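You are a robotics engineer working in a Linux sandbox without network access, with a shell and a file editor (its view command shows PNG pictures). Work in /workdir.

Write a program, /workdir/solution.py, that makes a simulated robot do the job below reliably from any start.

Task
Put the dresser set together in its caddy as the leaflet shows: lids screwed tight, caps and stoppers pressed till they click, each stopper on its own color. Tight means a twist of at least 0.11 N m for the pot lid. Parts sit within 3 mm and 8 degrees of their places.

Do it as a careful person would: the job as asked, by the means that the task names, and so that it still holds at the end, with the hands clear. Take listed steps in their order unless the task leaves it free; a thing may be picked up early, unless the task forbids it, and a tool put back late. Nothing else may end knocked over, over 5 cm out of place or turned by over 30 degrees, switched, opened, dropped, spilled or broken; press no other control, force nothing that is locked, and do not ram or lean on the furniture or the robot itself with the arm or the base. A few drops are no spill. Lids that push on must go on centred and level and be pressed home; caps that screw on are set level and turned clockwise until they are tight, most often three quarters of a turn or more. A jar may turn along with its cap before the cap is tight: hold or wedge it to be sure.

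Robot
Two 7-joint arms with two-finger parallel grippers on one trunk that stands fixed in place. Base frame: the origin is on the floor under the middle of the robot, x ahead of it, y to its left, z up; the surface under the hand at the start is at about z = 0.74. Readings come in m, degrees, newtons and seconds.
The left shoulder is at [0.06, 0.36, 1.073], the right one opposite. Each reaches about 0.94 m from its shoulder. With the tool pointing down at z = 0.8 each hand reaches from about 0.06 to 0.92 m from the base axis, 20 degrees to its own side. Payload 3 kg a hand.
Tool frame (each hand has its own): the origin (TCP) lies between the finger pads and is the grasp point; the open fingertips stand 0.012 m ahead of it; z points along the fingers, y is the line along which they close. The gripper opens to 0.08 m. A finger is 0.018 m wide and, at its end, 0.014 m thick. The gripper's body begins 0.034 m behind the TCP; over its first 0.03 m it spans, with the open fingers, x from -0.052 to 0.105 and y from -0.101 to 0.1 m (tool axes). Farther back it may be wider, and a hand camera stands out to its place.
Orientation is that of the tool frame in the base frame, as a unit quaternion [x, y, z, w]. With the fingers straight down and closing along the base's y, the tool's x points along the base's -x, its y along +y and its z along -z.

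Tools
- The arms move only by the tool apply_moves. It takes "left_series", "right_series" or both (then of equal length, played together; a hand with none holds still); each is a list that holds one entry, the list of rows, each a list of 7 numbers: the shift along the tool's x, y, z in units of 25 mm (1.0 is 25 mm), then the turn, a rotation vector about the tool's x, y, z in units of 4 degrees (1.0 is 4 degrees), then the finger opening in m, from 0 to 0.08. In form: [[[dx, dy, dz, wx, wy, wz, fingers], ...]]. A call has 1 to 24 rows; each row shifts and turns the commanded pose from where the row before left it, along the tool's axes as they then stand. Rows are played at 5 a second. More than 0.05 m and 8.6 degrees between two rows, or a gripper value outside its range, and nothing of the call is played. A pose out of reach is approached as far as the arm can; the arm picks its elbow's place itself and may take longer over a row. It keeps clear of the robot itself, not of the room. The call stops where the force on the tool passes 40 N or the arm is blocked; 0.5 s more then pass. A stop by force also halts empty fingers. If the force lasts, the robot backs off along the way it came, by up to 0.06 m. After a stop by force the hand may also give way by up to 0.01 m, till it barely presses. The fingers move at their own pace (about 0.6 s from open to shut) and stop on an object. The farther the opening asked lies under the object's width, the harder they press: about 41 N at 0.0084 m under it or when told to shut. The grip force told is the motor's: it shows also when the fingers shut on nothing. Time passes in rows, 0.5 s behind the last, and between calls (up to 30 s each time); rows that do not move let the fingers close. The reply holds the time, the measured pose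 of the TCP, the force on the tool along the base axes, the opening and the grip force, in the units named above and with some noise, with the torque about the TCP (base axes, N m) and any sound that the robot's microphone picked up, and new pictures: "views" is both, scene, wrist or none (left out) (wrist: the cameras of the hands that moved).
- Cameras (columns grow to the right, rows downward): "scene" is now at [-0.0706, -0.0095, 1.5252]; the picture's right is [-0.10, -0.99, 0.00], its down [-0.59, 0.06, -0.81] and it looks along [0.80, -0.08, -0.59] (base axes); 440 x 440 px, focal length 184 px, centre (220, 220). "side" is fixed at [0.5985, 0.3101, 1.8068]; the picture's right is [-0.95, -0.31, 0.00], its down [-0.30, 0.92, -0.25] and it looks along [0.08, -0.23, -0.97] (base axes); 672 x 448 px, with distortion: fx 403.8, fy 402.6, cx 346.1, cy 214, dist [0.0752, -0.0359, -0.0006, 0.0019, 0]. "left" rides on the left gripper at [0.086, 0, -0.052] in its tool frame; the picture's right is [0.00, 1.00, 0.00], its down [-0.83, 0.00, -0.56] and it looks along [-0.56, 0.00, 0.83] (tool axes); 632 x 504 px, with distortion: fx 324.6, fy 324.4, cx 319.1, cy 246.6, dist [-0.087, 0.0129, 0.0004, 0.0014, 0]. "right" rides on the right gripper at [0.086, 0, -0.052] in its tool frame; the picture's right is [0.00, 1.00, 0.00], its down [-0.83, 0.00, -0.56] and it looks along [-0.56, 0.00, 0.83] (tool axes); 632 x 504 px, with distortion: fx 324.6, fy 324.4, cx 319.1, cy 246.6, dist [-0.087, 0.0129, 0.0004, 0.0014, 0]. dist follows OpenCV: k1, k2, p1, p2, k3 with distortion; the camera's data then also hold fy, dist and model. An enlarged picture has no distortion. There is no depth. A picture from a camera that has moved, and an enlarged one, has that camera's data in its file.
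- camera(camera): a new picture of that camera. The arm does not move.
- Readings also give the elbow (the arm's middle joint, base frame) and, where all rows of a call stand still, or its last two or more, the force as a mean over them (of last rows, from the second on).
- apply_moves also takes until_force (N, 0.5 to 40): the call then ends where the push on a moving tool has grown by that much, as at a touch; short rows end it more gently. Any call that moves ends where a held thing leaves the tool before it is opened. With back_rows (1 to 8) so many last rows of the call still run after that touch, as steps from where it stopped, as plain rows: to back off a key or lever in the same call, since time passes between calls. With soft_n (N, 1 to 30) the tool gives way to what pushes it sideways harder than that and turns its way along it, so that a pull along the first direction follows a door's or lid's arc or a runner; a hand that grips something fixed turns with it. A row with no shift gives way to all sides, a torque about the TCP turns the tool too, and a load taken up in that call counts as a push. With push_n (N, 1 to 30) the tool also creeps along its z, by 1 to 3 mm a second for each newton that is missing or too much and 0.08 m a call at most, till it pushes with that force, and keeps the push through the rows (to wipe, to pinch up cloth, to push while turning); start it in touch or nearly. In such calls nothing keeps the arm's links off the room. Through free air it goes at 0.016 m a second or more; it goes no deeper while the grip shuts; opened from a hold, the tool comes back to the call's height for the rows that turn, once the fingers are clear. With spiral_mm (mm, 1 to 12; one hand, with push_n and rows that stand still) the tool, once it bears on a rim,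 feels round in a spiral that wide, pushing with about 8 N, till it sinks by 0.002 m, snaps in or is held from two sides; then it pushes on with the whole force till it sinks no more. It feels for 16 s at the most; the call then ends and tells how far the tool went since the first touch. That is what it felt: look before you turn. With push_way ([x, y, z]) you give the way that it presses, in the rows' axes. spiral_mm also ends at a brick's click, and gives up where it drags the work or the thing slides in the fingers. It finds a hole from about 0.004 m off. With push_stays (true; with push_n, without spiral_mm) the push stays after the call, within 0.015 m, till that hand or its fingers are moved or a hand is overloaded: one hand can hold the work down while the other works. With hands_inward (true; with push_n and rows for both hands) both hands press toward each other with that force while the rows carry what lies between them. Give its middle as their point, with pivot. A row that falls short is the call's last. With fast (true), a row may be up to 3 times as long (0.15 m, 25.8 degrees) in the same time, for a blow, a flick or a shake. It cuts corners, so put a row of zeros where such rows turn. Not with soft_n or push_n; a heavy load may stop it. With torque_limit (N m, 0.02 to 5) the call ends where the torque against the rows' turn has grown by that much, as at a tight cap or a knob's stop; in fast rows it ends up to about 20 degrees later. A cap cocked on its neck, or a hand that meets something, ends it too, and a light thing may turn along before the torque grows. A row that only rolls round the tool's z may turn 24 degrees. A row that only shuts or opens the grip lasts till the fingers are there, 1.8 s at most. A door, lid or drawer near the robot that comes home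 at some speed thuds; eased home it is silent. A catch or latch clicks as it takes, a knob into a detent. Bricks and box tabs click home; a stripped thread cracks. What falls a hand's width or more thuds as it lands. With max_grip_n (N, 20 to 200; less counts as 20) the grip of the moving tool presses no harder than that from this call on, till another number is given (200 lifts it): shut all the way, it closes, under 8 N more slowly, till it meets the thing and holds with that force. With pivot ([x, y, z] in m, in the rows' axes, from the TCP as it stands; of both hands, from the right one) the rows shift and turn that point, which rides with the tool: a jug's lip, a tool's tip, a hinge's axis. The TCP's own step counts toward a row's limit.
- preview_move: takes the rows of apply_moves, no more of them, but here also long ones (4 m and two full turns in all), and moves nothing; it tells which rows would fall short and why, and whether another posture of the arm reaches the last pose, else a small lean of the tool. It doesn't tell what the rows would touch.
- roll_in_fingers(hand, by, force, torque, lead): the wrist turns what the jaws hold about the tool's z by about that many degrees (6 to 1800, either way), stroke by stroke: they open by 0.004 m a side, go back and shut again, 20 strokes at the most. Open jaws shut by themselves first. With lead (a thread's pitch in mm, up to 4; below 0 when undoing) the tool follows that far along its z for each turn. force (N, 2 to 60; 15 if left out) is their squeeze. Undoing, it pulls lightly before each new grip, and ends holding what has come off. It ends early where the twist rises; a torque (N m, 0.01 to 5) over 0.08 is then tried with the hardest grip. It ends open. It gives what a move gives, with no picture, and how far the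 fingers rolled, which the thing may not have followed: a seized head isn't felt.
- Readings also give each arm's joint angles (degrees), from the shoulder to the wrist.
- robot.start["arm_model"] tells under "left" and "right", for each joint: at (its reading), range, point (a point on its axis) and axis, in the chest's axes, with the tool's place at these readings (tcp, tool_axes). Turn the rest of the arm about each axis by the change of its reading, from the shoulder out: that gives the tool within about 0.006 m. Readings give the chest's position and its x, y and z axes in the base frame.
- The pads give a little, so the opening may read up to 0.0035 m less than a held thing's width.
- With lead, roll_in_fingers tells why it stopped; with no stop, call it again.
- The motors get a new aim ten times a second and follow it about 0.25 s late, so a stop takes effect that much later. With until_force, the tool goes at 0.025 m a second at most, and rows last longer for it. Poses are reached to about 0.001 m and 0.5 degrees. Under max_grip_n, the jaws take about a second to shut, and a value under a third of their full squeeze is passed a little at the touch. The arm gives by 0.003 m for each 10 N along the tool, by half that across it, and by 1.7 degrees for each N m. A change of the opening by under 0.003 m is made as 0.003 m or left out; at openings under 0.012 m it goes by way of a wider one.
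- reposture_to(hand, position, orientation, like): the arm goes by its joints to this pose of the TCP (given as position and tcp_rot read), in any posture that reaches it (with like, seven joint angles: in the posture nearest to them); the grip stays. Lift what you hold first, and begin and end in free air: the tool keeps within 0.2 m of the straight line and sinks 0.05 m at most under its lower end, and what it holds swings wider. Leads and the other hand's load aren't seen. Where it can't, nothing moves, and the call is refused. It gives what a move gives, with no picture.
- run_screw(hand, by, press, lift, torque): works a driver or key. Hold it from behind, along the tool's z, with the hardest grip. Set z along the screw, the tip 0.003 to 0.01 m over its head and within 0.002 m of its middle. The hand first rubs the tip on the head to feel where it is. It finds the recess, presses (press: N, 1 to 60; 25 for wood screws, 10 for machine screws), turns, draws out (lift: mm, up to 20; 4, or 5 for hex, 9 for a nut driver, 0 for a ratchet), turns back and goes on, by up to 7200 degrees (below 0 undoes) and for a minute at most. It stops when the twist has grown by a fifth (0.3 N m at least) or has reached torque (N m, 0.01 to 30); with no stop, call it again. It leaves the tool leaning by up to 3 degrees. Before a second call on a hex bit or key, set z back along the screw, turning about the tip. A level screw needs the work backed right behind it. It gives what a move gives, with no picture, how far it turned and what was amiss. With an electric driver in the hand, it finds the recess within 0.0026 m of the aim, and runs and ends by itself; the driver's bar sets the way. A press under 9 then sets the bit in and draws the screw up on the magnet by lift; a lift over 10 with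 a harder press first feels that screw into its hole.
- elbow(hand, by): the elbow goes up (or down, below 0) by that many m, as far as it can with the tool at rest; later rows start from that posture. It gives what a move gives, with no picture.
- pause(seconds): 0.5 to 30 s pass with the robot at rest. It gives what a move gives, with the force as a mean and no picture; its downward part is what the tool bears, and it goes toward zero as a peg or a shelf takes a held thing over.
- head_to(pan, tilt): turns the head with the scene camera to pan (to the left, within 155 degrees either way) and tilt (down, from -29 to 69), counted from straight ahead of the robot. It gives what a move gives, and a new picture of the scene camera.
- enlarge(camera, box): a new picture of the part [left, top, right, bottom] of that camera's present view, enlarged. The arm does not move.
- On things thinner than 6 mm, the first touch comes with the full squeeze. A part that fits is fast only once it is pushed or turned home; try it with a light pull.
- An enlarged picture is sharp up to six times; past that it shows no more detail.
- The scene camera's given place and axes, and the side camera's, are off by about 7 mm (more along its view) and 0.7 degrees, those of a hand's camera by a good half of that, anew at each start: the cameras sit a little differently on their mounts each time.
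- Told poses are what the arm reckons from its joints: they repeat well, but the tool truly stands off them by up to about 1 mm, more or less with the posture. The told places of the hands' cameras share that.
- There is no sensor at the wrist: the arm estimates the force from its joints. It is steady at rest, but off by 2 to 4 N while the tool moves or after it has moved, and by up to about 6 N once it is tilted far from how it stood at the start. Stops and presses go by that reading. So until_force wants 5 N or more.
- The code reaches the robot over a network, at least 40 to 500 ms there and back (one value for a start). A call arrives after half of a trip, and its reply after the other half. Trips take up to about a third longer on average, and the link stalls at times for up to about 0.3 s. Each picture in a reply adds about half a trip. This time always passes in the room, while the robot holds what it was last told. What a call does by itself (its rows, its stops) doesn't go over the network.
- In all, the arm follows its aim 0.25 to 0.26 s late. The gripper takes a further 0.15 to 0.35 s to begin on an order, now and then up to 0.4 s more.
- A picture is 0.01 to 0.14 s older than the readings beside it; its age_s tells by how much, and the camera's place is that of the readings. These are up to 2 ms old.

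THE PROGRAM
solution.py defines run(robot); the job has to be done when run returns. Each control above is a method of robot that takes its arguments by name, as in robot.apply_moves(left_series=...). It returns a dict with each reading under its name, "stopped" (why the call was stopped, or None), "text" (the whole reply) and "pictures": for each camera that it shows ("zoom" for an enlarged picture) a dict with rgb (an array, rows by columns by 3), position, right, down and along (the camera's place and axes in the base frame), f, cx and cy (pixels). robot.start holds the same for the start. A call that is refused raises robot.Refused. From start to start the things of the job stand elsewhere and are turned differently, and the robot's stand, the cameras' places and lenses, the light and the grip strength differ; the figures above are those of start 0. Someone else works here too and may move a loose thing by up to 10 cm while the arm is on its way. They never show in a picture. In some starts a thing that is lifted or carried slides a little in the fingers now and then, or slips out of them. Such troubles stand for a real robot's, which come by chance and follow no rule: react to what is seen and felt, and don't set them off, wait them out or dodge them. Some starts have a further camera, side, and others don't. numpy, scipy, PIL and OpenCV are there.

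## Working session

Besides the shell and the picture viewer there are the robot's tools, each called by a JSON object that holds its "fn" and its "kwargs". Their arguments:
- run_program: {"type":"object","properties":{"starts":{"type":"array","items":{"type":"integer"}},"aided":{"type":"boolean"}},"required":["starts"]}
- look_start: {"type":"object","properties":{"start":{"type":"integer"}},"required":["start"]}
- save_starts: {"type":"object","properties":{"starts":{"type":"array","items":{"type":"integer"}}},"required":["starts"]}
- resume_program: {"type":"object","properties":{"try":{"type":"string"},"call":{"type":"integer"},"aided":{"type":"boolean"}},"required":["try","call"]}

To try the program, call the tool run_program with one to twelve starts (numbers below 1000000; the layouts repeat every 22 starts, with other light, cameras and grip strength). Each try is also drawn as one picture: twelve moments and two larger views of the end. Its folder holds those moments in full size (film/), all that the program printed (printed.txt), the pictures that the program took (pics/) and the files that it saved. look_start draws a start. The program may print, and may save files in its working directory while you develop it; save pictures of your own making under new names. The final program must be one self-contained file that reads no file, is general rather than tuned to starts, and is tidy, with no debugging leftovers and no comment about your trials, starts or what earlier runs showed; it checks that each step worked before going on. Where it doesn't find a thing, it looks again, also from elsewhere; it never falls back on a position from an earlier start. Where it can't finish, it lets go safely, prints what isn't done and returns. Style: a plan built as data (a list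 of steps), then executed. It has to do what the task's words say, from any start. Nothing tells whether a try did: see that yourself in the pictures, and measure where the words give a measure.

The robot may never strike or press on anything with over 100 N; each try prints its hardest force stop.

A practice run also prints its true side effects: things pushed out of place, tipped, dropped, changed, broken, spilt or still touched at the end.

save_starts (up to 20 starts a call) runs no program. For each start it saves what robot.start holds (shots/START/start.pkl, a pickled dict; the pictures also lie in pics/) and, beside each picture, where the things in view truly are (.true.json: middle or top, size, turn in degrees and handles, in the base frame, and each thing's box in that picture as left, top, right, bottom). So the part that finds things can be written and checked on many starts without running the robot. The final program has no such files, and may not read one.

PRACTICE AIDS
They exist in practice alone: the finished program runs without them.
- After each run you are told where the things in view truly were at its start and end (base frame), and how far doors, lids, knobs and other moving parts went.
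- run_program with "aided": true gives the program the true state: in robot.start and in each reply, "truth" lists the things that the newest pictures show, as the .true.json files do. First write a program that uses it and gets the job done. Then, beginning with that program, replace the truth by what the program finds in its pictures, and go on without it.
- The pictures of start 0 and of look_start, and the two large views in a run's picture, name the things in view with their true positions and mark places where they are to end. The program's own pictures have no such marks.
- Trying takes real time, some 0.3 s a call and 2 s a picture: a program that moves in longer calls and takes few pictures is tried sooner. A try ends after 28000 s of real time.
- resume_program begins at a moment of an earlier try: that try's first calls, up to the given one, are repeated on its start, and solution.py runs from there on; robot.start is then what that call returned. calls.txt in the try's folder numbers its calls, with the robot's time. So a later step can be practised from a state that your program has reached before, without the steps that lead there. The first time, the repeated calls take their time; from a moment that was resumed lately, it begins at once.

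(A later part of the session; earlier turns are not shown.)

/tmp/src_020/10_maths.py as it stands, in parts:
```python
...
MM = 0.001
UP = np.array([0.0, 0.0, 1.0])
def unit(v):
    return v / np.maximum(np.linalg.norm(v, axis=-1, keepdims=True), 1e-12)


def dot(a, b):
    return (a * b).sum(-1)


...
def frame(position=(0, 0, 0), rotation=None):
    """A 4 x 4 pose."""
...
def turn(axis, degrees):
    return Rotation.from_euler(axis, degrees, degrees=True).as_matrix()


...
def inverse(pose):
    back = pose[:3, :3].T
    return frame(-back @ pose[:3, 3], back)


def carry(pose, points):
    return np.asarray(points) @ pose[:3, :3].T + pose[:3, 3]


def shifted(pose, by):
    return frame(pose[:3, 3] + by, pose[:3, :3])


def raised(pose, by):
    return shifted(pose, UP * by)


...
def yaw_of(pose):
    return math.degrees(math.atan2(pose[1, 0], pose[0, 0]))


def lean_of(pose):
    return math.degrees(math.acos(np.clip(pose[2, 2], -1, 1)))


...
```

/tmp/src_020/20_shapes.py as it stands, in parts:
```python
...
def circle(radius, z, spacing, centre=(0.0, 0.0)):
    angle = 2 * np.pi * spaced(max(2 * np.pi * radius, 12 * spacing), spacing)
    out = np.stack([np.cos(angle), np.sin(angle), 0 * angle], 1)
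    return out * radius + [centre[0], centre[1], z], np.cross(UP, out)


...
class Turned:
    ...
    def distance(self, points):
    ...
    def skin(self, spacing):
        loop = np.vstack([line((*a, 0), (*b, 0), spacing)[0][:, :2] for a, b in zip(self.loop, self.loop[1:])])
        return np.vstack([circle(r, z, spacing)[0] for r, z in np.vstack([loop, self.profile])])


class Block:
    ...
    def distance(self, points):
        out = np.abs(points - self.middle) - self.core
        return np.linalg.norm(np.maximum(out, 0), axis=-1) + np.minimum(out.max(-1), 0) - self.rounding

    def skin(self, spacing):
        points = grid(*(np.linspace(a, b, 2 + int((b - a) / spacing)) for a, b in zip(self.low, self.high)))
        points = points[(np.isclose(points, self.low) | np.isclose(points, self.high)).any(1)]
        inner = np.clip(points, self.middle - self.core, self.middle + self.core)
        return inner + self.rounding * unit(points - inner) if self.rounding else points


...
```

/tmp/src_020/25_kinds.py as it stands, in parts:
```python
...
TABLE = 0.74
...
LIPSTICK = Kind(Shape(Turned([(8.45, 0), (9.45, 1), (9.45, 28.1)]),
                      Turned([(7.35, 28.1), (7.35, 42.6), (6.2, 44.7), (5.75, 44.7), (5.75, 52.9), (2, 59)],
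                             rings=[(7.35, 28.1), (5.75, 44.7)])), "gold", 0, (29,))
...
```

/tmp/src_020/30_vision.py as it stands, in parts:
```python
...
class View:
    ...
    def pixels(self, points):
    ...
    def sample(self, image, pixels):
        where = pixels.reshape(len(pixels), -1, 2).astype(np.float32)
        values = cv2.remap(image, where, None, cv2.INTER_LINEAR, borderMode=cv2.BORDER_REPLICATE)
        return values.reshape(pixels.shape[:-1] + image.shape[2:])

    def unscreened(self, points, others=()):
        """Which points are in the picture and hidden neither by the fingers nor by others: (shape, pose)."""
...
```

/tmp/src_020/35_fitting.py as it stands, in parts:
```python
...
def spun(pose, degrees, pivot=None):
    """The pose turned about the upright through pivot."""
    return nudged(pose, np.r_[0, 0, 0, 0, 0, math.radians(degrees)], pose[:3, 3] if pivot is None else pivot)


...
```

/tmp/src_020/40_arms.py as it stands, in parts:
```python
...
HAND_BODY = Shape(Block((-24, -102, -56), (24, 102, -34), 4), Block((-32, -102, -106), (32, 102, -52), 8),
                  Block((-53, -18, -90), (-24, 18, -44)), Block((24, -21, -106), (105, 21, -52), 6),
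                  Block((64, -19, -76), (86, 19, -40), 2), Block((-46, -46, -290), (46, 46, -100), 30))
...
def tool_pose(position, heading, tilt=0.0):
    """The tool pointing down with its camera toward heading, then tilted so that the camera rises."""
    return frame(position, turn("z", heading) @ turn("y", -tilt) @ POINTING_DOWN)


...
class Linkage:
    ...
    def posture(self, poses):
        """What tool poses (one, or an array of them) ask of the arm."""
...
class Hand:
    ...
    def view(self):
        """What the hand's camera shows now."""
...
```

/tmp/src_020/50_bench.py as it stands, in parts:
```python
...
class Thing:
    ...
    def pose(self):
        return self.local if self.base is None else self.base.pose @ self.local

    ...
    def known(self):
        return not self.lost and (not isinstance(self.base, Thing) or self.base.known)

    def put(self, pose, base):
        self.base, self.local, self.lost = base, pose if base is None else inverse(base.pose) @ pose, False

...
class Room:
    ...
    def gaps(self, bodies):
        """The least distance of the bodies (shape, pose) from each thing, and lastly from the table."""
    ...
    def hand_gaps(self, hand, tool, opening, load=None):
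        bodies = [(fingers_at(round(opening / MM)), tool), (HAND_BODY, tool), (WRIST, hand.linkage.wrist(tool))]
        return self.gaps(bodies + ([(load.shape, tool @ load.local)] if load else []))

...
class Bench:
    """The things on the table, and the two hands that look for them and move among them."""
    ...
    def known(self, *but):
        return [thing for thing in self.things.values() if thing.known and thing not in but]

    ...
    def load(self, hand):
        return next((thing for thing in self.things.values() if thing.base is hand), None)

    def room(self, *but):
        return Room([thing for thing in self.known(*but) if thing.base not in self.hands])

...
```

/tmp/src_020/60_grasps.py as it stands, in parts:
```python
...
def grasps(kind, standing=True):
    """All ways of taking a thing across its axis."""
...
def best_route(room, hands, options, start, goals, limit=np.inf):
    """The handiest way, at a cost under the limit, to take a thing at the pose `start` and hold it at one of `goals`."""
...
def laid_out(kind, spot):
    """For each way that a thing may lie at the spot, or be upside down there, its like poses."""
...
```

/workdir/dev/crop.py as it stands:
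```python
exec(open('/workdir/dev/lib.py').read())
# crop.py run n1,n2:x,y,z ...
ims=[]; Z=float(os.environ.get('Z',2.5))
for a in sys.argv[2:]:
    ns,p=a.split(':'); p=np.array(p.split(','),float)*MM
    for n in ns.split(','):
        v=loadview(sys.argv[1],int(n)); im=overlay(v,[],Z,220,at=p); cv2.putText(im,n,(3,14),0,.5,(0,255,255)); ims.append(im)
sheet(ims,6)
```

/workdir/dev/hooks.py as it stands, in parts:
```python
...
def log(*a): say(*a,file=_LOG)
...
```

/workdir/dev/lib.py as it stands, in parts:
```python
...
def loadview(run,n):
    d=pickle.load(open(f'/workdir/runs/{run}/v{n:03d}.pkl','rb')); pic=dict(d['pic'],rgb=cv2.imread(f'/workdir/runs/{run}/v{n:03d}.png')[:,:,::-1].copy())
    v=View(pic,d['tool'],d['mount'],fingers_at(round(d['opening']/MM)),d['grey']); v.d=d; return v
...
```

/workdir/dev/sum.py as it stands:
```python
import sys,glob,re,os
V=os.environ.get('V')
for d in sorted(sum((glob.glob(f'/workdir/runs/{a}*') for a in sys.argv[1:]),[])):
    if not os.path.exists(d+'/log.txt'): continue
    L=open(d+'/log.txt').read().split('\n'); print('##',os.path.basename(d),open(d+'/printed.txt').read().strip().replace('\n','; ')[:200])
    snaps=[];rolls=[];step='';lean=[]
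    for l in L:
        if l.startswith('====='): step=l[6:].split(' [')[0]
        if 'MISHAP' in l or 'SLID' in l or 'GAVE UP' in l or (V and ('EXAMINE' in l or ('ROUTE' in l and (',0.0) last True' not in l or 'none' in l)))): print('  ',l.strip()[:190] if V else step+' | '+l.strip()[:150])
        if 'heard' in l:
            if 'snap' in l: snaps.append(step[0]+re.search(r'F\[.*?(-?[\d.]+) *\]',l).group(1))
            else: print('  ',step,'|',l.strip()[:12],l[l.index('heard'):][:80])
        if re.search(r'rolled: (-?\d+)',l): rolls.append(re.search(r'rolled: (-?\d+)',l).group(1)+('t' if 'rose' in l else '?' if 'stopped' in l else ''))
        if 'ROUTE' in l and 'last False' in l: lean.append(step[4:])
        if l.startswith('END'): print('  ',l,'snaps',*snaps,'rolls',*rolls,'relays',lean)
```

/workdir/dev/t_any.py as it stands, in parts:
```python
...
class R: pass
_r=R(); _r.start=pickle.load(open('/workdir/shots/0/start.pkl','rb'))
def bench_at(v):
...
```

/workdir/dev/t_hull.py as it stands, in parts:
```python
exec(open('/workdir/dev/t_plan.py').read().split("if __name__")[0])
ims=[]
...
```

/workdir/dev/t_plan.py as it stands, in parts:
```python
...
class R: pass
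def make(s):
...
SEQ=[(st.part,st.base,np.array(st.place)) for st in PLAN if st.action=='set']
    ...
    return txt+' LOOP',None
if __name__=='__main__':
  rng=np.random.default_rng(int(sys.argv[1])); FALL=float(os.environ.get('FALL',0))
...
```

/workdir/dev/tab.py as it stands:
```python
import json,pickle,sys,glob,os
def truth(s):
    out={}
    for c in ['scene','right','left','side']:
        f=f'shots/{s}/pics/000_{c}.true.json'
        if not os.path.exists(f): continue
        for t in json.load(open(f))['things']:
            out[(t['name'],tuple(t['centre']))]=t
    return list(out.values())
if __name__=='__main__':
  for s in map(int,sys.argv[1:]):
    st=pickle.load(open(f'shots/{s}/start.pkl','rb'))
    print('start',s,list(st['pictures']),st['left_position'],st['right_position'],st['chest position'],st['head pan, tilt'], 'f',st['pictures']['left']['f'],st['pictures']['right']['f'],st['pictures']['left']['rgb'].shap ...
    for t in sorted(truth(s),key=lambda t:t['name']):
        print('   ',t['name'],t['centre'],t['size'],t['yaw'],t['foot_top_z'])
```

{"fn": "run_program", "kwargs": {"starts": [9,18], "aided": true}}

```text
start 9: the program ran to its end; ended at 1375 s after 519 calls; force stops 0; side effects: none; picture: runs/021_start9/film.png
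truly, at the start (base frame, m): dresser caddy middle [0.78, -0.025, 0.764], turned -72.0 degrees; scent bottle middle [0.837, 0.174, 0.775], turned -114.0 degrees; scent bottle middle [0.885, 0.296, 0.775], turned -61.0 degrees; scent bottle middle [0.913, 0.217, 0.775], turned -55.0 degrees; cream pot middle [0.71, 0.231, 0.76], turned -87.0 degrees; open lipstick middle [0.702, -0.267, 0.773], turned -107.0 degrees; cream pot middle [0.64, 0.226, 0.76], turned -90.0 degrees; open lipstick middle [0.689, -0.31, 0.773], turned -107.0 degrees; bottle stopper middle [0.61, -0.361, 0.765], turned -107.0 degrees; bottle stopper middle [0.64, -0.265, 0.765], turned -107.0 degrees; bottle stopper middle [0.625, -0.313, 0.765], turned -107.0 degrees; pot lid middle [0.802, -0.244, 0.748], turned -106.0 degrees; lipstick cap middle [0.676, -0.352, 0.763], turned -107.0 degrees; pot lid middle [0.79, -0.381, 0.748], turned -117.0 degrees; lipstick cap middle [0.663, -0.394, 0.763], turned -107.0 degrees; stopper board middle [0.654, -0.322, 0.748], turned -107.0 degrees
truly, at the end (base frame, m): dresser caddy middle [0.78, -0.025, 0.764], turned -72.0 degrees; scent bottle middle [0.785, 0.065, 0.783], turned -72.0 degrees; scent bottle middle [0.812, -0.015, 0.783], turned -88.0 degrees; scent bottle middle [0.837, -0.096, 0.783], turned -72.0 degrees; cream pot middle [0.774, -0.124, 0.768], turned -71.0 degrees; open lipstick middle [0.739, -0.016, 0.777], turned -84.0 degrees; cream pot middle [0.717, 0.051, 0.768], turned -73.0 degrees; open lipstick middle [0.753, -0.057, 0.777], turned -132.0 degrees; bottle stopper middle [0.785, 0.065, 0.828], turned -28.0 degrees; bottle stopper middle [0.812, -0.015, 0.828], turned -90.0 degrees; bottle stopper middle [0.837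, -0.096, 0.828], turned 38.0 degrees; pot lid middle [0.717, 0.051, 0.787], turned 92.0 degrees; lipstick cap middle [0.644, -0.04, 0.759], turned 110.0 degrees; pot lid middle [0.774, -0.124, 0.787], turned 81.0 degrees; lipstick cap middle [0.753, -0.057, 0.795], turned -73.0 degrees; stopper board middle [0.654, -0.322, 0.748], turned -107.0 degrees
GAVE UP left cap the left cap stuck on its way down

start 18: the program ran to its end; ended at 1102 s after 348 calls; force stops 0; side effects: none; picture: runs/021_start18/film.png
truly, at the start (base frame, m): dresser caddy middle [0.756, -0.042, 0.764], turned -80.0 degrees; scent bottle middle [0.869, 0.217, 0.775], turned -79.0 degrees; scent bottle middle [0.883, 0.331, 0.775], turned -86.0 degrees; scent bottle middle [0.754, 0.185, 0.775], turned -117.0 degrees; cream pot middle [0.677, 0.177, 0.76], turned -105.0 degrees; open lipstick middle [0.733, -0.253, 0.773], turned -80.0 degrees; cream pot middle [0.709, 0.282, 0.76], turned -109.0 degrees; open lipstick middle [0.741, -0.296, 0.773], turned -80.0 degrees; bottle stopper middle [0.694, -0.377, 0.765], turned -80.0 degrees; bottle stopper middle [0.677, -0.278, 0.765], turned -80.0 degrees; bottle stopper middle [0.685, -0.328, 0.765], turned -80.0 degrees; pot lid middle [0.865, -0.24, 0.748], turned -102.0 degrees; lipstick cap middle [0.748, -0.339, 0.763], turned -80.0 degrees; pot lid middle [0.828, -0.358, 0.748], turned -109.0 degrees; lipstick cap middle [0.756, -0.383, 0.763], turned -80.0 degrees; stopper board middle [0.715, -0.323, 0.748], turned -80.0 degrees
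truly, at the end (base frame, m): dresser caddy middle [0.756, -0.042, 0.764], turned -80.0 degrees; scent bottle middle [0.775, 0.046, 0.783], turned -80.0 degrees; scent bottle middle [0.788, -0.036, 0.783], turned -106.0 degrees; scent bottle middle [0.803, -0.121, 0.783], turned -80.0 degrees; cream pot middle [0.705, 0.043, 0.768], turned -80.0 degrees; open lipstick middle [0.718, -0.027, 0.777], turned -133.0 degrees; cream pot middle [0.737, -0.139, 0.768], turned -80.0 degrees; open lipstick middle [0.692, -0.072, 0.773], turned -148.0 degrees; bottle stopper middle [0.775, 0.046, 0.828], turned -45.0 degrees; bottle stopper middle [0.767, -0.089, 0.774], turned -42.0 degrees; bottle stopper middle [0.727, -0.267, 0.767], turned -67.0 degrees; pot lid middle [0.705, 0.043, 0.787], turned 103.0 degrees; lipstick cap middle [0.707, -0.208, 0.751], turned -50.0 degrees; pot lid middle [0.737, -0.139, 0.787], turned 97.0 degrees; lipstick cap middle [0.756, -0.382, 0.763], turned -80.0 degrees; stopper board middle [0.715, -0.322, 0.748], turned -80.0 degrees
GAVE UP green stopper the green stopper is out of the hands' reach
GAVE UP blue stopper the blue stopper is out of the hands' reach
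GAVE UP right lipstick the right lipstick is out of the hands' reach
GAVE UP left cap the left cap is out of the hands' reach
```

```bash
cd /workdir && V=1 python dev/sum.py 021 | cut -c1-200; grep -h "FORCED" runs/021_*/log.txt
```

```text
## 021_start18 GAVE UP green stopper the green stopper is out of the hands' reach; GAVE UP blue stopper the blue stopper is out of the hands' reach; GAVE UP right lipstick the right lipstick is out of
   ROUTE green bottle left cost 8.3 h 45 w 50.0 pick (754.0,185.3,785.0|153.0,180.0) place (677.2,153.1,785.0|150.0,180.0) goal (677.2,153.1,740.0|60.0,0.0) last False 0.6s
   set green stopper | [168] t=509. heard: thud']
   MISHAP [168] v67 the green stopper slipped out of the fingers
   EXAMINE green stopper v68 at (744.2,-224.6,844.4|-72.7,0.2) -> (712.2,-282.8,767.9|23.3,90.0) seen 0.93 edges 0.80 paint 0.37 3.9s
   ROUTE green stopper none 1.4s
   MISHAP [174] v70 the green stopper is out of the hands' reach
   EXAMINE green stopper v71 at (712.2,-282.8,767.9|23.3,90.0) -> (711.8,-283.2,767.6|-143.7,90.0) seen 0.94 edges 0.76 paint 0.83 3.5s
   ROUTE green stopper none 0.9s
   MISHAP [177] v73 the green stopper is out of the hands' reach
   EXAMINE green stopper v74 at (711.8,-283.2,767.6|-143.7,90.0) -> (712.0,-282.9,767.2|0.0,90.0) seen 0.90 edges 0.82 paint 0.83 3.9s
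   ROUTE green stopper none 1.0s
   MISHAP [180] v76 the green stopper is out of the hands' reach
   GAVE UP green stopper the green stopper is out of the hands' reach
   MISHAP [188] v78 the blue stopper slipped out of the fingers
   EXAMINE blue stopper v79 at (775.7,-64.2,843.6|-120.2,0.5) -> (754.0,-104.2,774.2|31.3,90.0) seen 1.00 edges 0.69 paint 0.55 8.5s
   ROUTE blue stopper none 1.6s
   MISHAP [194] v81 the blue stopper is out of the hands' reach
   EXAMINE blue stopper v82 at (754.0,-104.2,774.2|31.3,90.0) -> (753.5,-104.0,774.4|0.0,90.0) seen 0.99 edges 0.65 paint 0.73 7.7s
   ROUTE blue stopper none 1.1s
   MISHAP [198] v84 the blue stopper is out of the hands' reach
   EXAMINE blue stopper v85 at (753.5,-104.0,774.4|0.0,90.0) -> (753.6,-104.3,773.6|0.0,90.0) seen 1.00 edges 0.70 paint 0.82 8.0s
   ROUTE blue stopper none 1.4s
   MISHAP [202] v87 the blue stopper is out of the hands' reach
   GAVE UP blue stopper the blue stopper is out of the hands' reach
   MISHAP [210] v89 the pink stopper slipped out of the fingers
   EXAMINE pink stopper v90 at (736.8,-128.4,844.8|7.2,10.1) -> (731.0,-187.3,750.5|73.8,90.0) seen 0.88 edges 0.85 paint 0.70 4.0s
   ROUTE pink stopper right cost 47.5 h 17 w 21.6 pick (734.7,-203.6,759.5|-76.9,180.0) place (664.4,-174.9,759.5|180.0,180.0) goal (681.1,-174.9,750.5|180.0,90.0) last False 3.7s
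   held d=[ 2.43 -0.08  0.69] rot=[ 0.  13.1 -0. ] -> (678.3,-174.5,749.5|-179.9,76.7) seen 0.88 edges 0.85 paint 0.94 SLID
   held d=[ 2.57 -0.05  0.59] rot=[-0.   13.16 -0.05] -> (681.7,-174.6,755.7|-133.0,89.9) seen 0.88 edges 0.86 paint 0.92 SLID
   ROUTE pink stopper left cost 18.8 h 27 w 21.6 pick (654.4,-174.9,759.5|-0.0,128.0) place (762.9,185.8,766.7|105.0,142.0) goal (765.2,177.1,740.0|-75.0,0.0) last False 0.7s
   MISHAP [289] v117 the right lipstick slipped out of the fingers
   EXAMINE right lipstick v118 at (724.0,-69.9,787.1|-34.3,0.2) -> (707.3,-97.7,772.6|123.2,90.0) seen 1.00 edges 0.63 paint 0.35 8.4s
   EXAMINE right lipstick v129 at (703.2,-86.2,775.1|0.0,0.0) -> (707.3,-96.9,771.9|-92.3,90.0) seen 0.98 edges 0.58 paint 0.56 9.2s
   ROUTE right lipstick none 2.6s
   MISHAP [313] v131 the right lipstick is out of the hands' reach
   EXAMINE right lipstick v132 at (707.3,-96.9,771.9|-92.3,90.0) -> (705.8,-98.8,774.2|46.3,90.0) seen 1.00 edges 0.70 paint 0.48 8.6s
   ROUTE right lipstick none 2.1s
   MISHAP [317] v134 the right lipstick is out of the hands' reach
   EXAMINE right lipstick v135 at (705.8,-98.8,774.2|46.3,90.0) -> (707.6,-96.8,772.9|0.0,90.0) seen 1.00 edges 0.68 paint 0.53 8.9s
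   ROUTE right lipstick none 2.0s
   MISHAP [321] v137 the right lipstick is out of the hands' reach
   GAVE UP right lipstick the right lipstick is out of the hands' reach
   MISHAP [329] v139 the left cap slipped out of the fingers
   EXAMINE left cap v140 at (722.8,-83.4,829.7|-55.0,0.1) -> (694.0,-219.9,750.1|19.1,90.0) seen 0.86 edges 0.76 paint 0.79 4.1s
   EXAMINE left cap v143 at (694.0,-219.9,750.1|19.1,90.0) -> (693.2,-220.0,750.1|-97.7,90.0) seen 0.94 edges 0.76 paint 0.95 7.8s
   ROUTE left cap none 2.1s
   MISHAP [337] v145 the left cap is out of the hands' reach
   EXAMINE left cap v146 at (693.2,-220.0,750.1|-97.7,90.0) -> (693.7,-220.5,750.1|0.0,90.0) seen 0.96 edges 0.70 paint 0.85 7.7s
   ROUTE left cap none 1.5s
   MISHAP [342] v148 the left cap is out of the hands' reach
   EXAMINE left cap v149 at (693.7,-220.5,750.1|0.0,90.0) -> (692.9,-219.5,750.1|0.0,90.0) seen 0.96 edges 0.67 paint 0.86 8.0s
   ROUTE left cap none 1.5s
   MISHAP [346] v151 the left cap is out of the hands' reach
   GAVE UP left cap the left cap is out of the hands' reach
   END 348 calls 151 views t 1101.6 snaps p23.7 rolls 515t 9t 2t 525t 2t 2t relays ['green bottle', 'pink stopper', 'pink stopper']
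## 021_start9 GAVE UP left cap the left cap stuck on its way down
   ROUTE right pot left cost 9.3 h 28 w 44.0 pick (711.4,232.1,768.0|-177.0,180.0) place (613.0,142.8,768.0|180.0,180.0) goal (613.0,142.8,740.0|0.0,0.0) last False 0.1s
   ROUTE green bottle left cost 13.4 h 75 w 19.0 pick (907.3,209.8,814.8|-4.7,154.0) place (605.0,118.8,814.8|60.0,154.0) goal (605.0,118.8,740.0|-135.0,0.0) last False 0.6s
   MISHAP [119] v49 the green bottle isn't where it was
   EXAMINE green bottle v50 at (907.3,209.8,740.0|160.3,0.0) -> (913.0,218.3,740.0|124.3,0.0) seen 1.00 edges 0.88 paint 0.50 8.0s
   ROUTE green bottle left cost 14.3 h 75 w 19.0 pick (913.0,218.3,815.2|19.3,145.0) place (645.0,150.8,815.2|45.0,145.0) goal (645.0,150.8,740.0|150.0,0.0) last False 0.2s
   MISHAP [190] v75 the green stopper slipped out of the fingers
   EXAMINE green stopper v76 at (837.1,-95.4,845.3|48.2,0.1) -> (807.8,-122.8,763.4|-171.4,0.0) seen 0.79 edges 0.96 paint 0.38 3.7s
   set blue stopper | [225] t=618. heard: thud']
   MISHAP [225] v89 the blue stopper slipped out of the fingers
   EXAMINE blue stopper v90 at (759.8,-85.6,845.4|-28.4,4.5) -> (761.2,-86.3,845.3|-28.2,0.0) seen 0.00 edges 0.00 paint 0.00 1.3s
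   EXAMINE blue stopper v101 at (649.2,-153.2,740.0|0.0,0.0) -> (624.3,-158.1,750.5|141.0,90.0) seen 1.00 edges 0.86 paint 0.82 3.8s
   MISHAP [284] v114 the pink stopper slipped out of the fingers
   EXAMINE pink stopper v115 at (749.5,-13.0,843.3|-29.5,4.8) -> (706.8,-57.4,774.3|-163.1,90.0) seen 1.00 edges 0.86 paint 0.53 3.7s
   ROUTE pink stopper right cost 40.2 h 27 w 21.6 pick (724.9,-37.8,780.3|-132.8,180.0) place (607.1,122.2,756.5|-30.0,180.0) goal (630.2,108.9,750.5|150.0,90.0) last False 14.4s
   ROUTE pink stopper right cost 19.2 h 27 w 21.6 pick (607.1,122.2,759.5|-30.0,128.0) place (607.3,6.1,766.7|-75.0,142.0) goal (605.0,14.8,740.0|105.0,0.0) last False 0.8s
   MISHAP [357] v140 the right lipstick slipped out of the fingers
   EXAMINE right lipstick v141 at (751.3,-56.5,787.5|-147.0,0.3) -> (751.4,-56.4,787.5|59.6,0.0) seen 0.00 edges 0.00 paint 0.00 1.4s
   EXAMINE right lipstick v152 at (687.2,-325.6,782.0|0.0,0.0) -> (687.2,-325.6,782.0|0.0,0.0) seen 0.00 edges 0.00 paint 0.00 1.3s
   EXAMINE right lipstick v155 at (738.0,-99.9,779.7|0.0,0.0) -> (738.0,-99.9,779.7|0.0,0.0) seen 0.00 edges 0.00 paint 0.00 1.5s
   EXAMINE right lipstick v158 at (704.7,-265.4,763.0|0.0,0.0) -> (742.6,-97.3,762.8|-166.3,0.0) seen 0.63 edges 0.70 paint 0.21 8.7s
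   EXAMINE right lipstick v161 at (742.6,-97.3,762.8|-166.3,0.0) -> (742.9,-98.4,763.4|-33.9,0.0) seen 0.99 edges 0.81 paint 0.16 1.3s
   MISHAP [419] v172 the left cap slipped out of the fingers
   EXAMINE left cap v173 at (718.7,-127.1,830.7|-103.9,0.3) -> (712.7,-179.1,750.1|0.1,90.0) seen 1.00 edges 0.90 paint 0.71 4.0s
   ROUTE left cap left cost 20.1 h 30 w 20.9 pick (682.9,-175.6,759.1|-6.5,128.0) place (607.3,-80.5,770.0|75.0,142.0) goal (605.0,-89.2,740.0|-105.0,0.0) last False 1.7s
   held d=[ 1.92  0.47 -1.43] rot=[-0.08 -4.26  0.06] -> (606.3,-88.2,766.2|-105.1,4.2) seen 0.61 edges 0.98 paint 0.89 SLID
   MISHAP [453] v183 the left cap stuck on its way down
   MISHAP [464] v186 the left cap stuck on its way down
   MISHAP [467] v186 the left cap was put aside
   EXAMINE left cap v187 at (645.4,-41.3,740.5|-101.8,0.1) -> (643.6,-41.4,740.0|0.0,0.0) seen 1.00 edges 0.87 paint 0.65 26.5s
   MISHAP [488] v193 the left cap stuck on its way down
   GAVE UP left cap the left cap stuck on its way down
   MISHAP [491] v193 the left cap was put aside
   END 519 calls 201 views t 1374.8 snaps p12.3 p23.8 p18.5 p29.2 rolls 493t 14t 6t 509t 9t 2t relays ['right pot', 'green bottle', 'green bottle', 'pink stopper', 'pink stopper', 'left cap']
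  FORCED DROP green stopper (744.2,-224.6,844.4|-72.7,0.2)
  FORCED DROP blue stopper (775.7,-64.2,843.6|-120.2,0.5)
  FORCED DROP pink stopper (736.8,-128.4,844.8|7.2,10.1)
  FORCED DROP right lipstick (724.0,-69.9,787.1|-34.3,0.2)
  FORCED DROP left cap (722.8,-83.4,829.7|-55.0,0.1)
  FORCED DROP green stopper (837.1,-95.4,845.3|48.2,0.1)
  FORCED DROP blue stopper (759.8,-85.6,845.4|-28.4,4.5)
  FORCED DROP pink stopper (749.5,-13.0,843.3|-29.5,4.8)
  FORCED DROP right lipstick (751.3,-56.5,787.5|-147.0,0.3)
  FORCED DROP left cap (718.7,-127.1,830.7|-103.9,0.3)
```

```bash
cd /workdir && Z=1.3 python dev/crop.py 021_start18 68,69:712,-283,768 79,80:754,-104,774 132,133:707,-97,773 143,144,145:694,-220,750 && cp view/a.png view/b.png && Z=3 python dev/crop.py 021_start9 173,174,175:712,-179,750 187,188,189:644,-41,765 && python -c "
import cv2,numpy as np
a=cv2.imread('view/b.png');b=cv2.imread('view/a.png');b=(255*(b/255.)**0.6).astype('uint8');cv2.imwrite('view/a.png',np.vstack([a,b]))"
```

```text
(no output)
```

View /workdir/view/a.png

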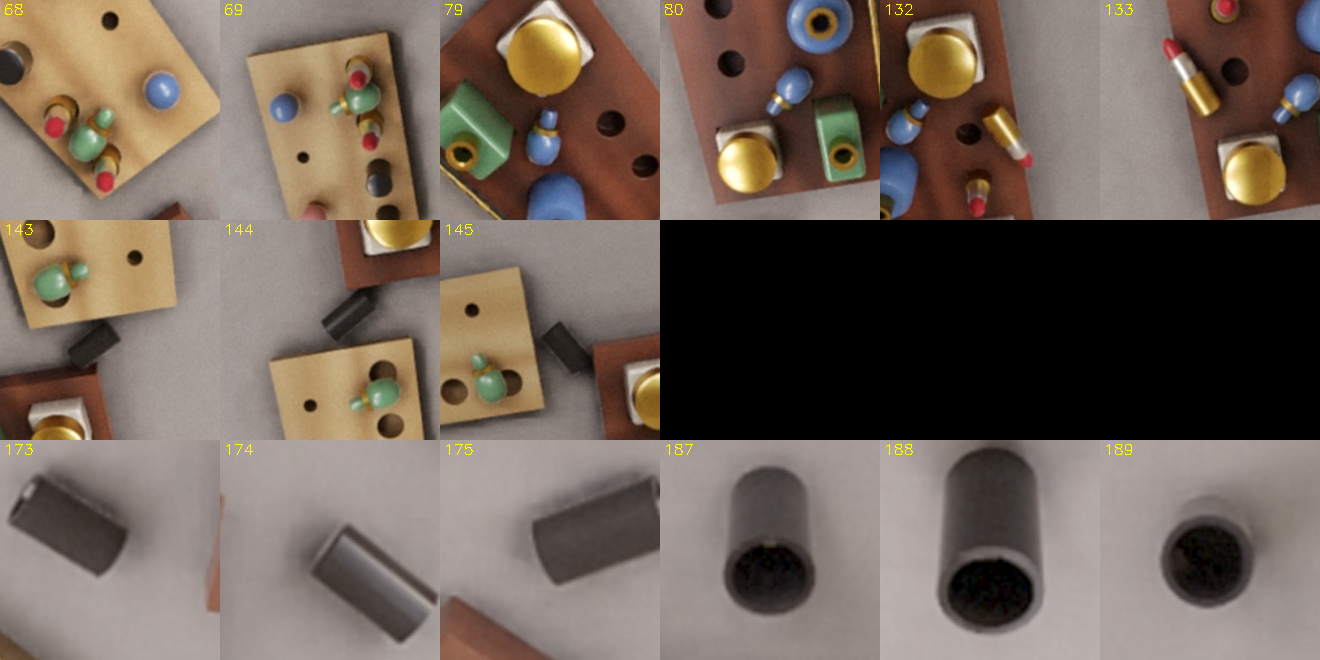

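```bash
cd /workdir && for f in runs/*/log.txt; do python - "$f" <<'EOF'
import sys,re
L=open(sys.argv[1]).read().split('\n'); out=[]
for i,l in enumerate(L):
    if 'MISHAP' in l and 'slipped' in l and 'FORCED' not in L[i-1]: out.append(re.sub(r'.*v\d+ the | slipped.*','',l))
sl=[]
step=''
for l in L:
    if l.startswith('====='): step=l[10:].split(' [')[0]
    if 'SLID' in l and step not in sl: sl.append(step)
if out or sl: print(sys.argv[1][5:-8],'OUT',out,'SLID',sl)
EOF
done; ls runs | wc -l
```

```text
012_start1 OUT [] SLID ['green stopper']
012_start2 OUT [] SLID ['left pot']
012_start3 OUT [] SLID ['blue stopper']
012_start4 OUT [] SLID ['left cap']
016_start12 OUT [] SLID ['green bottle']
016_start13 OUT [] SLID ['right pot']
016_start17 OUT ['pink bottle'] SLID []
016_start20 OUT ['left lipstick'] SLID []
018_start0 OUT ['left pot', 'right pot', 'right lid'] SLID ['green bottle']
020_start2 OUT [] SLID ['right pot']
020_start5 OUT [] SLID ['right pot']
021_start18 OUT [] SLID ['pink stopper']
021_start9 OUT [] SLID ['left cap']
42
```

```bash
cd /workdir && cat > dev/t_cap.py <<'EOF'
exec(open('/workdir/dev/lib.py').read())
import re
def shade(view,pose,others):
    eye=carry(inverse(pose),view.pose[:3,3]); out=[]
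    wall=np.vstack([circle(10.45*MM,z*MM,3*MM)[0] for z in (8,19,30)]); wall=wall[dot(unit(wall*[1,1,0]),unit(eye-wall))>.15]
    def level(p):
        p=carry(pose,p); p=p[view.unscreened(p,others)]
        return np.median(view.sample(view.hues,view.pixels(p))[:,0]) if len(p)>5 else np.nan
    w=level(wall) if len(wall) else np.nan
    for z,s in ((0,-1),(38*MM,1)):
        c=unit(eye-(0,0,z))[2]*s
        if c>.3: out.append((s,c,level(np.vstack([circle(r*MM,z,1.5*MM)[0] for r in (2,5)])),w))
    return out
rows=[]
for d in sorted(glob.glob('runs/01[68]*')+glob.glob('runs/02*')):
    L=open(d+'/log.txt').read().split('\n'); n=0
    for l in L:
        m=re.match(r'\s+view (\d+)',l)
        if m: n=int(m.group(1))
        m=re.match(r'\s+follow (\w+ cap) d=.*-> \(([^,]+),([^,]+),([^|]+)\|([^,]+),([^)]+)\)',l)
        if m:
            v=loadview(d[5:],n); P=v.d['state'][m.group(1)][0].copy(); P[:3,3]=[float(m.group(k))*MM for k in (2,3,4)]
            for s,c,e,w in shade(v,P,()): rows.append((d[5:],n,round(lean_of(P)),s,round(c,2),round(float(e),2),round(float(w),2),round(float(e-w),2)))
A=np.array([r[3:] for r in rows],float); odd=[r for r in rows if r[0]=='021_start9' and 173<r[1]<194]
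ok=np.array([r not in odd for r in rows]); print(ok.sum())
for k,nm in ((2,'end'),(3,'wall'),(4,'diff')): print(nm,np.nanpercentile(A[ok,k],[0,2,10,50,90,100]),np.isnan(A[ok,k]).sum())
for r in odd: print(r)
print(sorted([r for r,o in zip(rows,ok) if o],key=lambda r:r[5])[:6])
EOF
python dev/t_cap.py
```

```text
84
end [-2.44 -2.15 -1.91 -1.43 -1.31 -1.26] 0
wall [-2.26 -2.19 -2.   -1.49 -0.93 -0.84] 0
diff [-0.56 -0.53 -0.45 -0.1   0.46  0.66] 0
('021_start9', 180, 0, 1, np.float64(0.86), -3.38, -1.19, -2.19)
('021_start9', 181, 0, 1, np.float64(0.63), -3.02, -1.52, -1.5)
('021_start9', 190, 0, 1, np.float64(0.86), -3.62, -1.24, -2.37)
('021_start9', 191, 0, 1, np.float64(0.62), -3.53, -1.64, -1.89)
[('016_start16', 118, 0, 1, np.float64(0.66), -2.44, -2.24, -0.2), ('016_start21', 123, 0, 1, np.float64(0.68), -2.18, -2.26, 0.08), ('016_start15', 119, 0, 1, np.float64(0.66), -2.13, -1.94, -0.2), ('016_start13', 117, 0, 1, np.float64(0.63), -2.08, -1.84, -0.24), ('016_start19', 120, 0, 1, np.float64(0.63), -1.97, -1.99, 0.02), ('016_start11', 120, 0, 1, np.float64(0.63), -1.96, -1.92, -0.04)]
```

```bash
cd /workdir && cat > dev/t_resc.py <<'EOF'
exec(open('/workdir/dev/t_plan.py').read().split("if __name__")[0])
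# collects cramped cases (no route) into /tmp/cases_SEED.pkl
def state(b): return {n:t.pose for n,t in b.things.items() if t.local is not None}
def bench_of(st,corners=None):
    r=R(); r.start=pickle.load(open('shots/0/start.pkl','rb')); b=Bench(r)
    for n,p in st.items(): b.things[n].put(p,None)
    points=np.vstack([carry(t.pose,t.shape.skin) for t in b.known()]); feet=points[points[:,2]<TABLE+.03,:2]; b.corners=corners or (feet.min(0),feet.max(0))
    return b
if __name__=='__main__':
  seed=int(sys.argv[1]); rng=np.random.default_rng(seed); cases=[]; total={}
  for s in map(int,sys.argv[1:]):
    b=make(s)
    for n,base,pl in SEQ:
        t=b.things[n]; tg=b.things[base].pose@frame(pl*MM); home=t.pose
        for rep in range(2):
            for k in range(200):
                p=home[:3,3]+rng.random()*(tg[:3,3]-home[:3,3])+rng.normal(0,.03,3); p[2]=TABLE
                L=list(laid_out(t.kind,p)); P=L[0 if rng.random()<.1 else rng.integers(1,len(L))][0]; P=spun(P,rng.random()*30,p)
                under=[u for u in (b.caddy,b.board) if u.shape.solids[0].distance(carry(inverse(u.pose),p+.01*UP))<-.005]
                if under: P=raised(P,under[0].shape.solids[0].high[2]+.0005)
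                if b.room(t).gaps([(t.shape,P)])[:-1].min()>0 : break
            t.put(P,None); kind=n.split()[1]; total[kind]=total.get(kind,0)+1
            if best_route(b.room(t),b.hands,grasps(t.kind,False),P,[P]).hand is None: cases.append((n,state(b),b.corners,tg))
        t.put(tg,b.things[base])
  pickle.dump(cases,open(f'/tmp/cases_{seed}.pkl','wb')); print(total,{k:sum(k in c[0] for c in cases) for k in total})
EOF
time (python dev/t_resc.py $(seq 0 10) & python dev/t_resc.py $(seq 11 21); wait)
```

```text
{'pot': 44, 'lid': 44, 'bottle': 66, 'stopper': 66, 'lipstick': 44, 'cap': 44} {'pot': 2, 'lid': 7, 'bottle': 13, 'stopper': 27, 'lipstick': 7, 'cap': 13}
{'pot': 44, 'lid': 44, 'bottle': 66, 'stopper': 66, 'lipstick': 44, 'cap': 44} {'pot': 5, 'lid': 7, 'bottle': 12, 'stopper': 25, 'lipstick': 14, 'cap': 15}
real	1m17.905s
user	2m25.314s
sys	0m0.582s
```

```bash
cd /workdir && cat > dev/t_resc2.py <<'EOF'
exec(open('/workdir/dev/t_resc.py').read().split("if __name__")[0].replace('def state','def state'))
def makeshift(thing,slews,tilts,leans):
    pose,body=thing.pose,thing.shape.solids[0]; skin=carry(pose,SK[thing.kind]); out=[]
    core=carry(pose,thing.shape.core); half=(body.high-body.low)[2]/2
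    lying=abs(pose[2,2])<.7
    base=math.degrees(math.atan2(pose[1,2],pose[0,2])) if lying else yaw_of(pose)
    heads=[(base+a+s,s) for a in (0,180) for s in slews] if lying else [(base+a,0) for a in range(0,360,90 if thing.kind.period else 15)]
    top=carry(pose,SKB[thing.kind])[:,2].max()
    for (h,s),tilt,lean in itertools.product(heads,tilts,leans):
        rot=tool_pose((0,0,0),h,tilt)@frame(rotation=turn('x',lean))
        for u,z in itertools.product(np.arange(-half-.004,half+.005,.004) if lying and abs(s)<60 else (-.008,-.004,0,.004,.008),np.arange(core[2],top+.008,.003)):
            way=pose[:3,2] if lying and abs(s)<60 else unit(rot[:3,0]*[1,1,0])
            p=core+u*way; p[2]=z; tool=shifted(rot,p); q=carry(inverse(tool),skin)
            x,y,zz=np.abs(q[:,0]),q[:,1],q[:,2]; sweep=(x<9*MM)&(zz<11*MM); pad=(x<7.5*MM)&(np.abs(zz-MM)<9*MM)
            if not pad.any(): continue
            lo,hi=y[sweep].min(),y[sweep].max(); near=y[(x<14*MM)]
            if np.ptp(y[pad])<.9*max(hi-lo,np.ptp(near)*math.cos(math.radians(s))**2 if abs(s)<60 else np.ptp(y)) or hi-lo>.074: continue
            tool=tool@frame((0,(lo+hi)/2,0)); 
            if HAND_BODY.distance(q[::5]).min()<2*MM: continue
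            out.append((tool,hi-lo,(s,tilt,lean)))
    return out
class SKD(dict):
    def __init__(s,n): s.n=n
    def __missing__(s,k): s[k]=np.vstack([x.skin(2.5*MM) for x in k.shape.solids[:s.n]]); return s[k]
SK=SKD(9); SKB=SKD(1)
if __name__=='__main__':
  cases=pickle.load(open(f'/tmp/cases_{sys.argv[1]}.pkl','rb')); res=[]
  for n,st,co,tg in cases:
    b=bench_of(st,co); t=b.things[n]; room=b.room(t); R_={}
    for tool,w,key in makeshift(t,(0,25,-25,90),(0,20,-20,40,-40),(0,20,-20)):
        hs=[h for h in b.hands if h.linkage.posture(tool).strain<np.inf]
        if not hs: continue
        for sp in (4,8):
            g=room.hand_gaps(hs[0],tool,w+sp*MM).min()/MM; R_[key+(sp,)]=max(R_.get(key+(sp,),-99),g)
            if g<-4: break
    res.append((n,R_))
  pickle.dump(res,open(f'/tmp/res_{sys.argv[1]}.pkl','wb'))
EOF
time (timeout 560 python dev/t_resc2.py 0 & timeout 560 python dev/t_resc2.py 11; wait)
cat > /tmp/ev.py <<'EOF'
import pickle
res=pickle.load(open('/tmp/res_0.pkl','rb'))+pickle.load(open('/tmp/res_11.pkl','rb'))
K=['pot','lid','bottle','stopper','lipstick','cap']
print(len(res),[sum(k in n for n,_ in res) for k in K])
for nm,S,T,Ln in (('plain',(0,),(0,20,40),(0,)),('lean',(0,),(0,20,40),(0,20)),('slew',(0,25),(0,20,40),(0,)),('end',(0,90),(0,20,40),(0,)),('slew+end',(0,25,90),(0,20,40),(0,)),('all',(0,25,90),(0,20,40),(0,20))):
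  for sp,g in ((8,1),(4,1),(4,0)):
    ok=[n for n,R in res if any(v>=g for (s,t,l,p),v in R.items() if abs(s) in S and abs(t) in T and abs(l) in Ln and p==sp)]
    print(nm,sp,g,len(ok),[sum(k in n for n in ok) for k in K])
EOF
python /tmp/ev.py
```

```text
Traceback (most recent call last):
Traceback (most recent call last):
  File "/workdir/dev/t_resc2.py", line 1, in <module>
    exec(open('/workdir/dev/t_resc.py').read().split("if __name__")[0].replace('def state','def state'))
    ~~~~^^^^^^^^^^^^^^^^^^^^^^^^^^^^^^^^^^^^^^^^^^^^^^^^^^^^^^^^^^^^^^^^^^^^^^^^^^^^^^^^^^^^^^^^^^^^^^^^
  File "<string>", line 1
    exec(open('/workdir/dev/t_plan.py').read().split("
                                                     ^
SyntaxError: unterminated string literal (detected at line 1)
  File "/workdir/dev/t_resc2.py", line 1, in <module>
    exec(open('/workdir/dev/t_resc.py').read().split("if __name__")[0].replace('def state','def state'))
    ~~~~^^^^^^^^^^^^^^^^^^^^^^^^^^^^^^^^^^^^^^^^^^^^^^^^^^^^^^^^^^^^^^^^^^^^^^^^^^^^^^^^^^^^^^^^^^^^^^^^
  File "<string>", line 1
    exec(open('/workdir/dev/t_plan.py').read().split("
                                                     ^
SyntaxError: unterminated string literal (detected at line 1)

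real	0m0.049s
user	0m0.084s
sys	0m0.013s
Traceback (most recent call last):
  File "/tmp/ev.py", line 2, in <module>
    res=pickle.load(open('/tmp/res_0.pkl','rb'))+pickle.load(open('/tmp/res_11.pkl','rb'))
                    ~~~~^^^^^^^^^^^^^^^^^^^^^^^
FileNotFoundError: [Errno 2] No such file or directory: '/tmp/res_0.pkl'
```

```bash
cd /workdir && sed -i "1s/.*/exec(open('\/workdir\/dev\/t_resc.py').read().rsplit('\\\\nif __name__',1)[0])/" dev/t_resc2.py && head -1 dev/t_resc2.py && time (timeout 560 python dev/t_resc2.py 0 & timeout 560 python dev/t_resc2.py 11; wait); python /tmp/ev.py
```

```text
exec(open('/workdir/dev/t_resc.py').read().rsplit('\nif __name__',1)[0])
real	9m20.017s
user	18m27.499s
sys	0m0.349s
Traceback (most recent call last):
  File "/tmp/ev.py", line 2, in <module>
    res=pickle.load(open('/tmp/res_0.pkl','rb'))+pickle.load(open('/tmp/res_11.pkl','rb'))
                    ~~~~^^^^^^^^^^^^^^^^^^^^^^^
FileNotFoundError: [Errno 2] No such file or directory: '/tmp/res_0.pkl'
```

```bash
cd /workdir && cat > dev/t_resc2.py <<'EOF'
exec(open('/workdir/dev/t_resc.py').read().rsplit('\nif __name__',1)[0])
@functools.cache
def family(kind,slew):
    skin=np.vstack([s.skin(2*MM) for s in kind.shape.solids]); out=[]; top=kind.shape.height/MM if kind is not LIPSTICK else 45
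    for height,tilt,short,heading in itertools.product(np.arange(-2,top+4,4) if slew!=90 else [0],range(-180,180,20) if slew!=90 else (90,),(0,3,6,9) if slew!=90 else (0,),range(0,kind.period or 90,90)):
        if slew==90:
            if kind is LIPSTICK: continue
            for sh in (0,3,6,9): 
              for sx in (-6,0,6): out.append((tool_pose((0,0,kind.shape.height/2),heading,90)@frame((0,0,-sh*MM),turn('z',90))@frame((sx*MM,0,0)),kind.shape.height))
            continue
        tool=tool_pose(turn('z',heading)@(-short*np.sign(tilt),0,height)*MM,heading,tilt); q=carry(inverse(tool),skin)
        x,y,z=np.abs(q[:,0]),2*np.abs(q[:,1]),q[:,2]
        w=y[(x<9*MM)&(z<11*MM)].max(initial=0); on=y[(x<7*MM)&(np.abs(z-MM)<8*MM)].max(initial=0); widest=y[np.abs(skin[:,2]-height*MM)<9*MM].max()
        if not(on>.88*max(widest,w) and HAND_BODY.distance(q[::7]).min()>2*MM): continue
        for s in {slew,-slew}:
            t2=tool@frame(rotation=turn('z',s)); q=carry(inverse(t2),skin); y=q[(np.abs(q[:,0])<9*MM)&(q[:,2]<11*MM),1]
            out.append((t2@frame((0,(y.min()+y.max())/2,0)),np.ptp(y)))
    R_=np.array([frame(rotation=turn('z',a)) for a in range(0,360,kind.period or 15)])
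    T=(R_[:,None]@np.array([o[0] for o in out]).reshape(-1,4,4)).reshape(-1,4,4); return T,np.tile([o[1] for o in out],len(R_))
if __name__=='__main__':
  cases=pickle.load(open(f'/tmp/cases_{sys.argv[1]}.pkl','rb')); res=[]; t0=time.time()
  for n,st,co,tg in cases:
    b=bench_of(st,co); t=b.things[n]; room=b.room(t); R_={}
    for slew in (0,25,90):
        T,W=family(t.kind,slew); T=t.pose@T
        if not len(T): continue
        tips=np.min([T[:,2,3]+T[:,2,2]*11*MM-np.abs(T[:,2,0])*9*MM-np.abs(T[:,2,1])*(W/2+16*MM)],0)
        ok=(T[:,2,2]<-.55)&(np.abs(T[:,2,1])<.55)&(tips>TABLE)&(W<.076)
        st_=np.array([h.linkage.posture(T).strain for h in b.hands]); ok&=st_.min(0)<np.inf
        for lean in (0,1):
            idx=np.flatnonzero(ok&((np.abs(T[:,2,1])>.1)==lean)); np.random.default_rng(0).shuffle(idx); best={4:-99,8:-99}
            for k in idx[:900]:
                h=b.hands[st_[:,k].argmin()]
                for sp in (4,8):
                    g=room.hand_gaps(h,T[k],W[k]+sp*MM).min()/MM; best[sp]=max(best[sp],g)
                    if g<0: break
                if best[8]>1: break
            for sp in best: R_[slew,0,20*lean,sp]=best[sp]
    res.append((n,R_)); pickle.dump(res,open(f'/tmp/res_{sys.argv[1]}.pkl','wb'))
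EOF
time (timeout 400 python dev/t_resc2.py 0 & timeout 400 python dev/t_resc2.py 11; wait); python /tmp/ev.py
```

```text
147 [7, 14, 25, 52, 21, 28]
plain 8 1 37 [2, 1, 10, 16, 6, 2]
plain 4 1 44 [4, 3, 12, 16, 7, 2]
plain 4 0 53 [4, 3, 12, 19, 11, 4]
lean 8 1 58 [2, 11, 12, 21, 7, 5]
lean 4 1 65 [4, 11, 14, 23, 8, 5]
lean 4 0 86 [4, 11, 14, 35, 11, 11]
slew 8 1 80 [5, 8, 12, 33, 12, 10]
slew 4 1 86 [6, 9, 13, 34, 12, 12]
slew 4 0 95 [7, 10, 13, 37, 14, 14]
end 8 1 75 [5, 11, 11, 28, 6, 14]
end 4 1 77 [5, 11, 12, 28, 7, 14]
end 4 0 88 [6, 11, 12, 33, 11, 15]
slew+end 8 1 95 [6, 11, 12, 37, 12, 17]
slew+end 4 1 97 [7, 11, 13, 37, 12, 17]
slew+end 4 0 106 [7, 12, 13, 42, 14, 18]
all 8 1 99 [7, 12, 13, 37, 13, 17]
all 4 1 101 [7, 12, 14, 38, 13, 17]
all 4 0 113 [7, 13, 14, 45, 15, 19]
real	3m6.997s
user	5m27.452s
sys	0m0.360s
```

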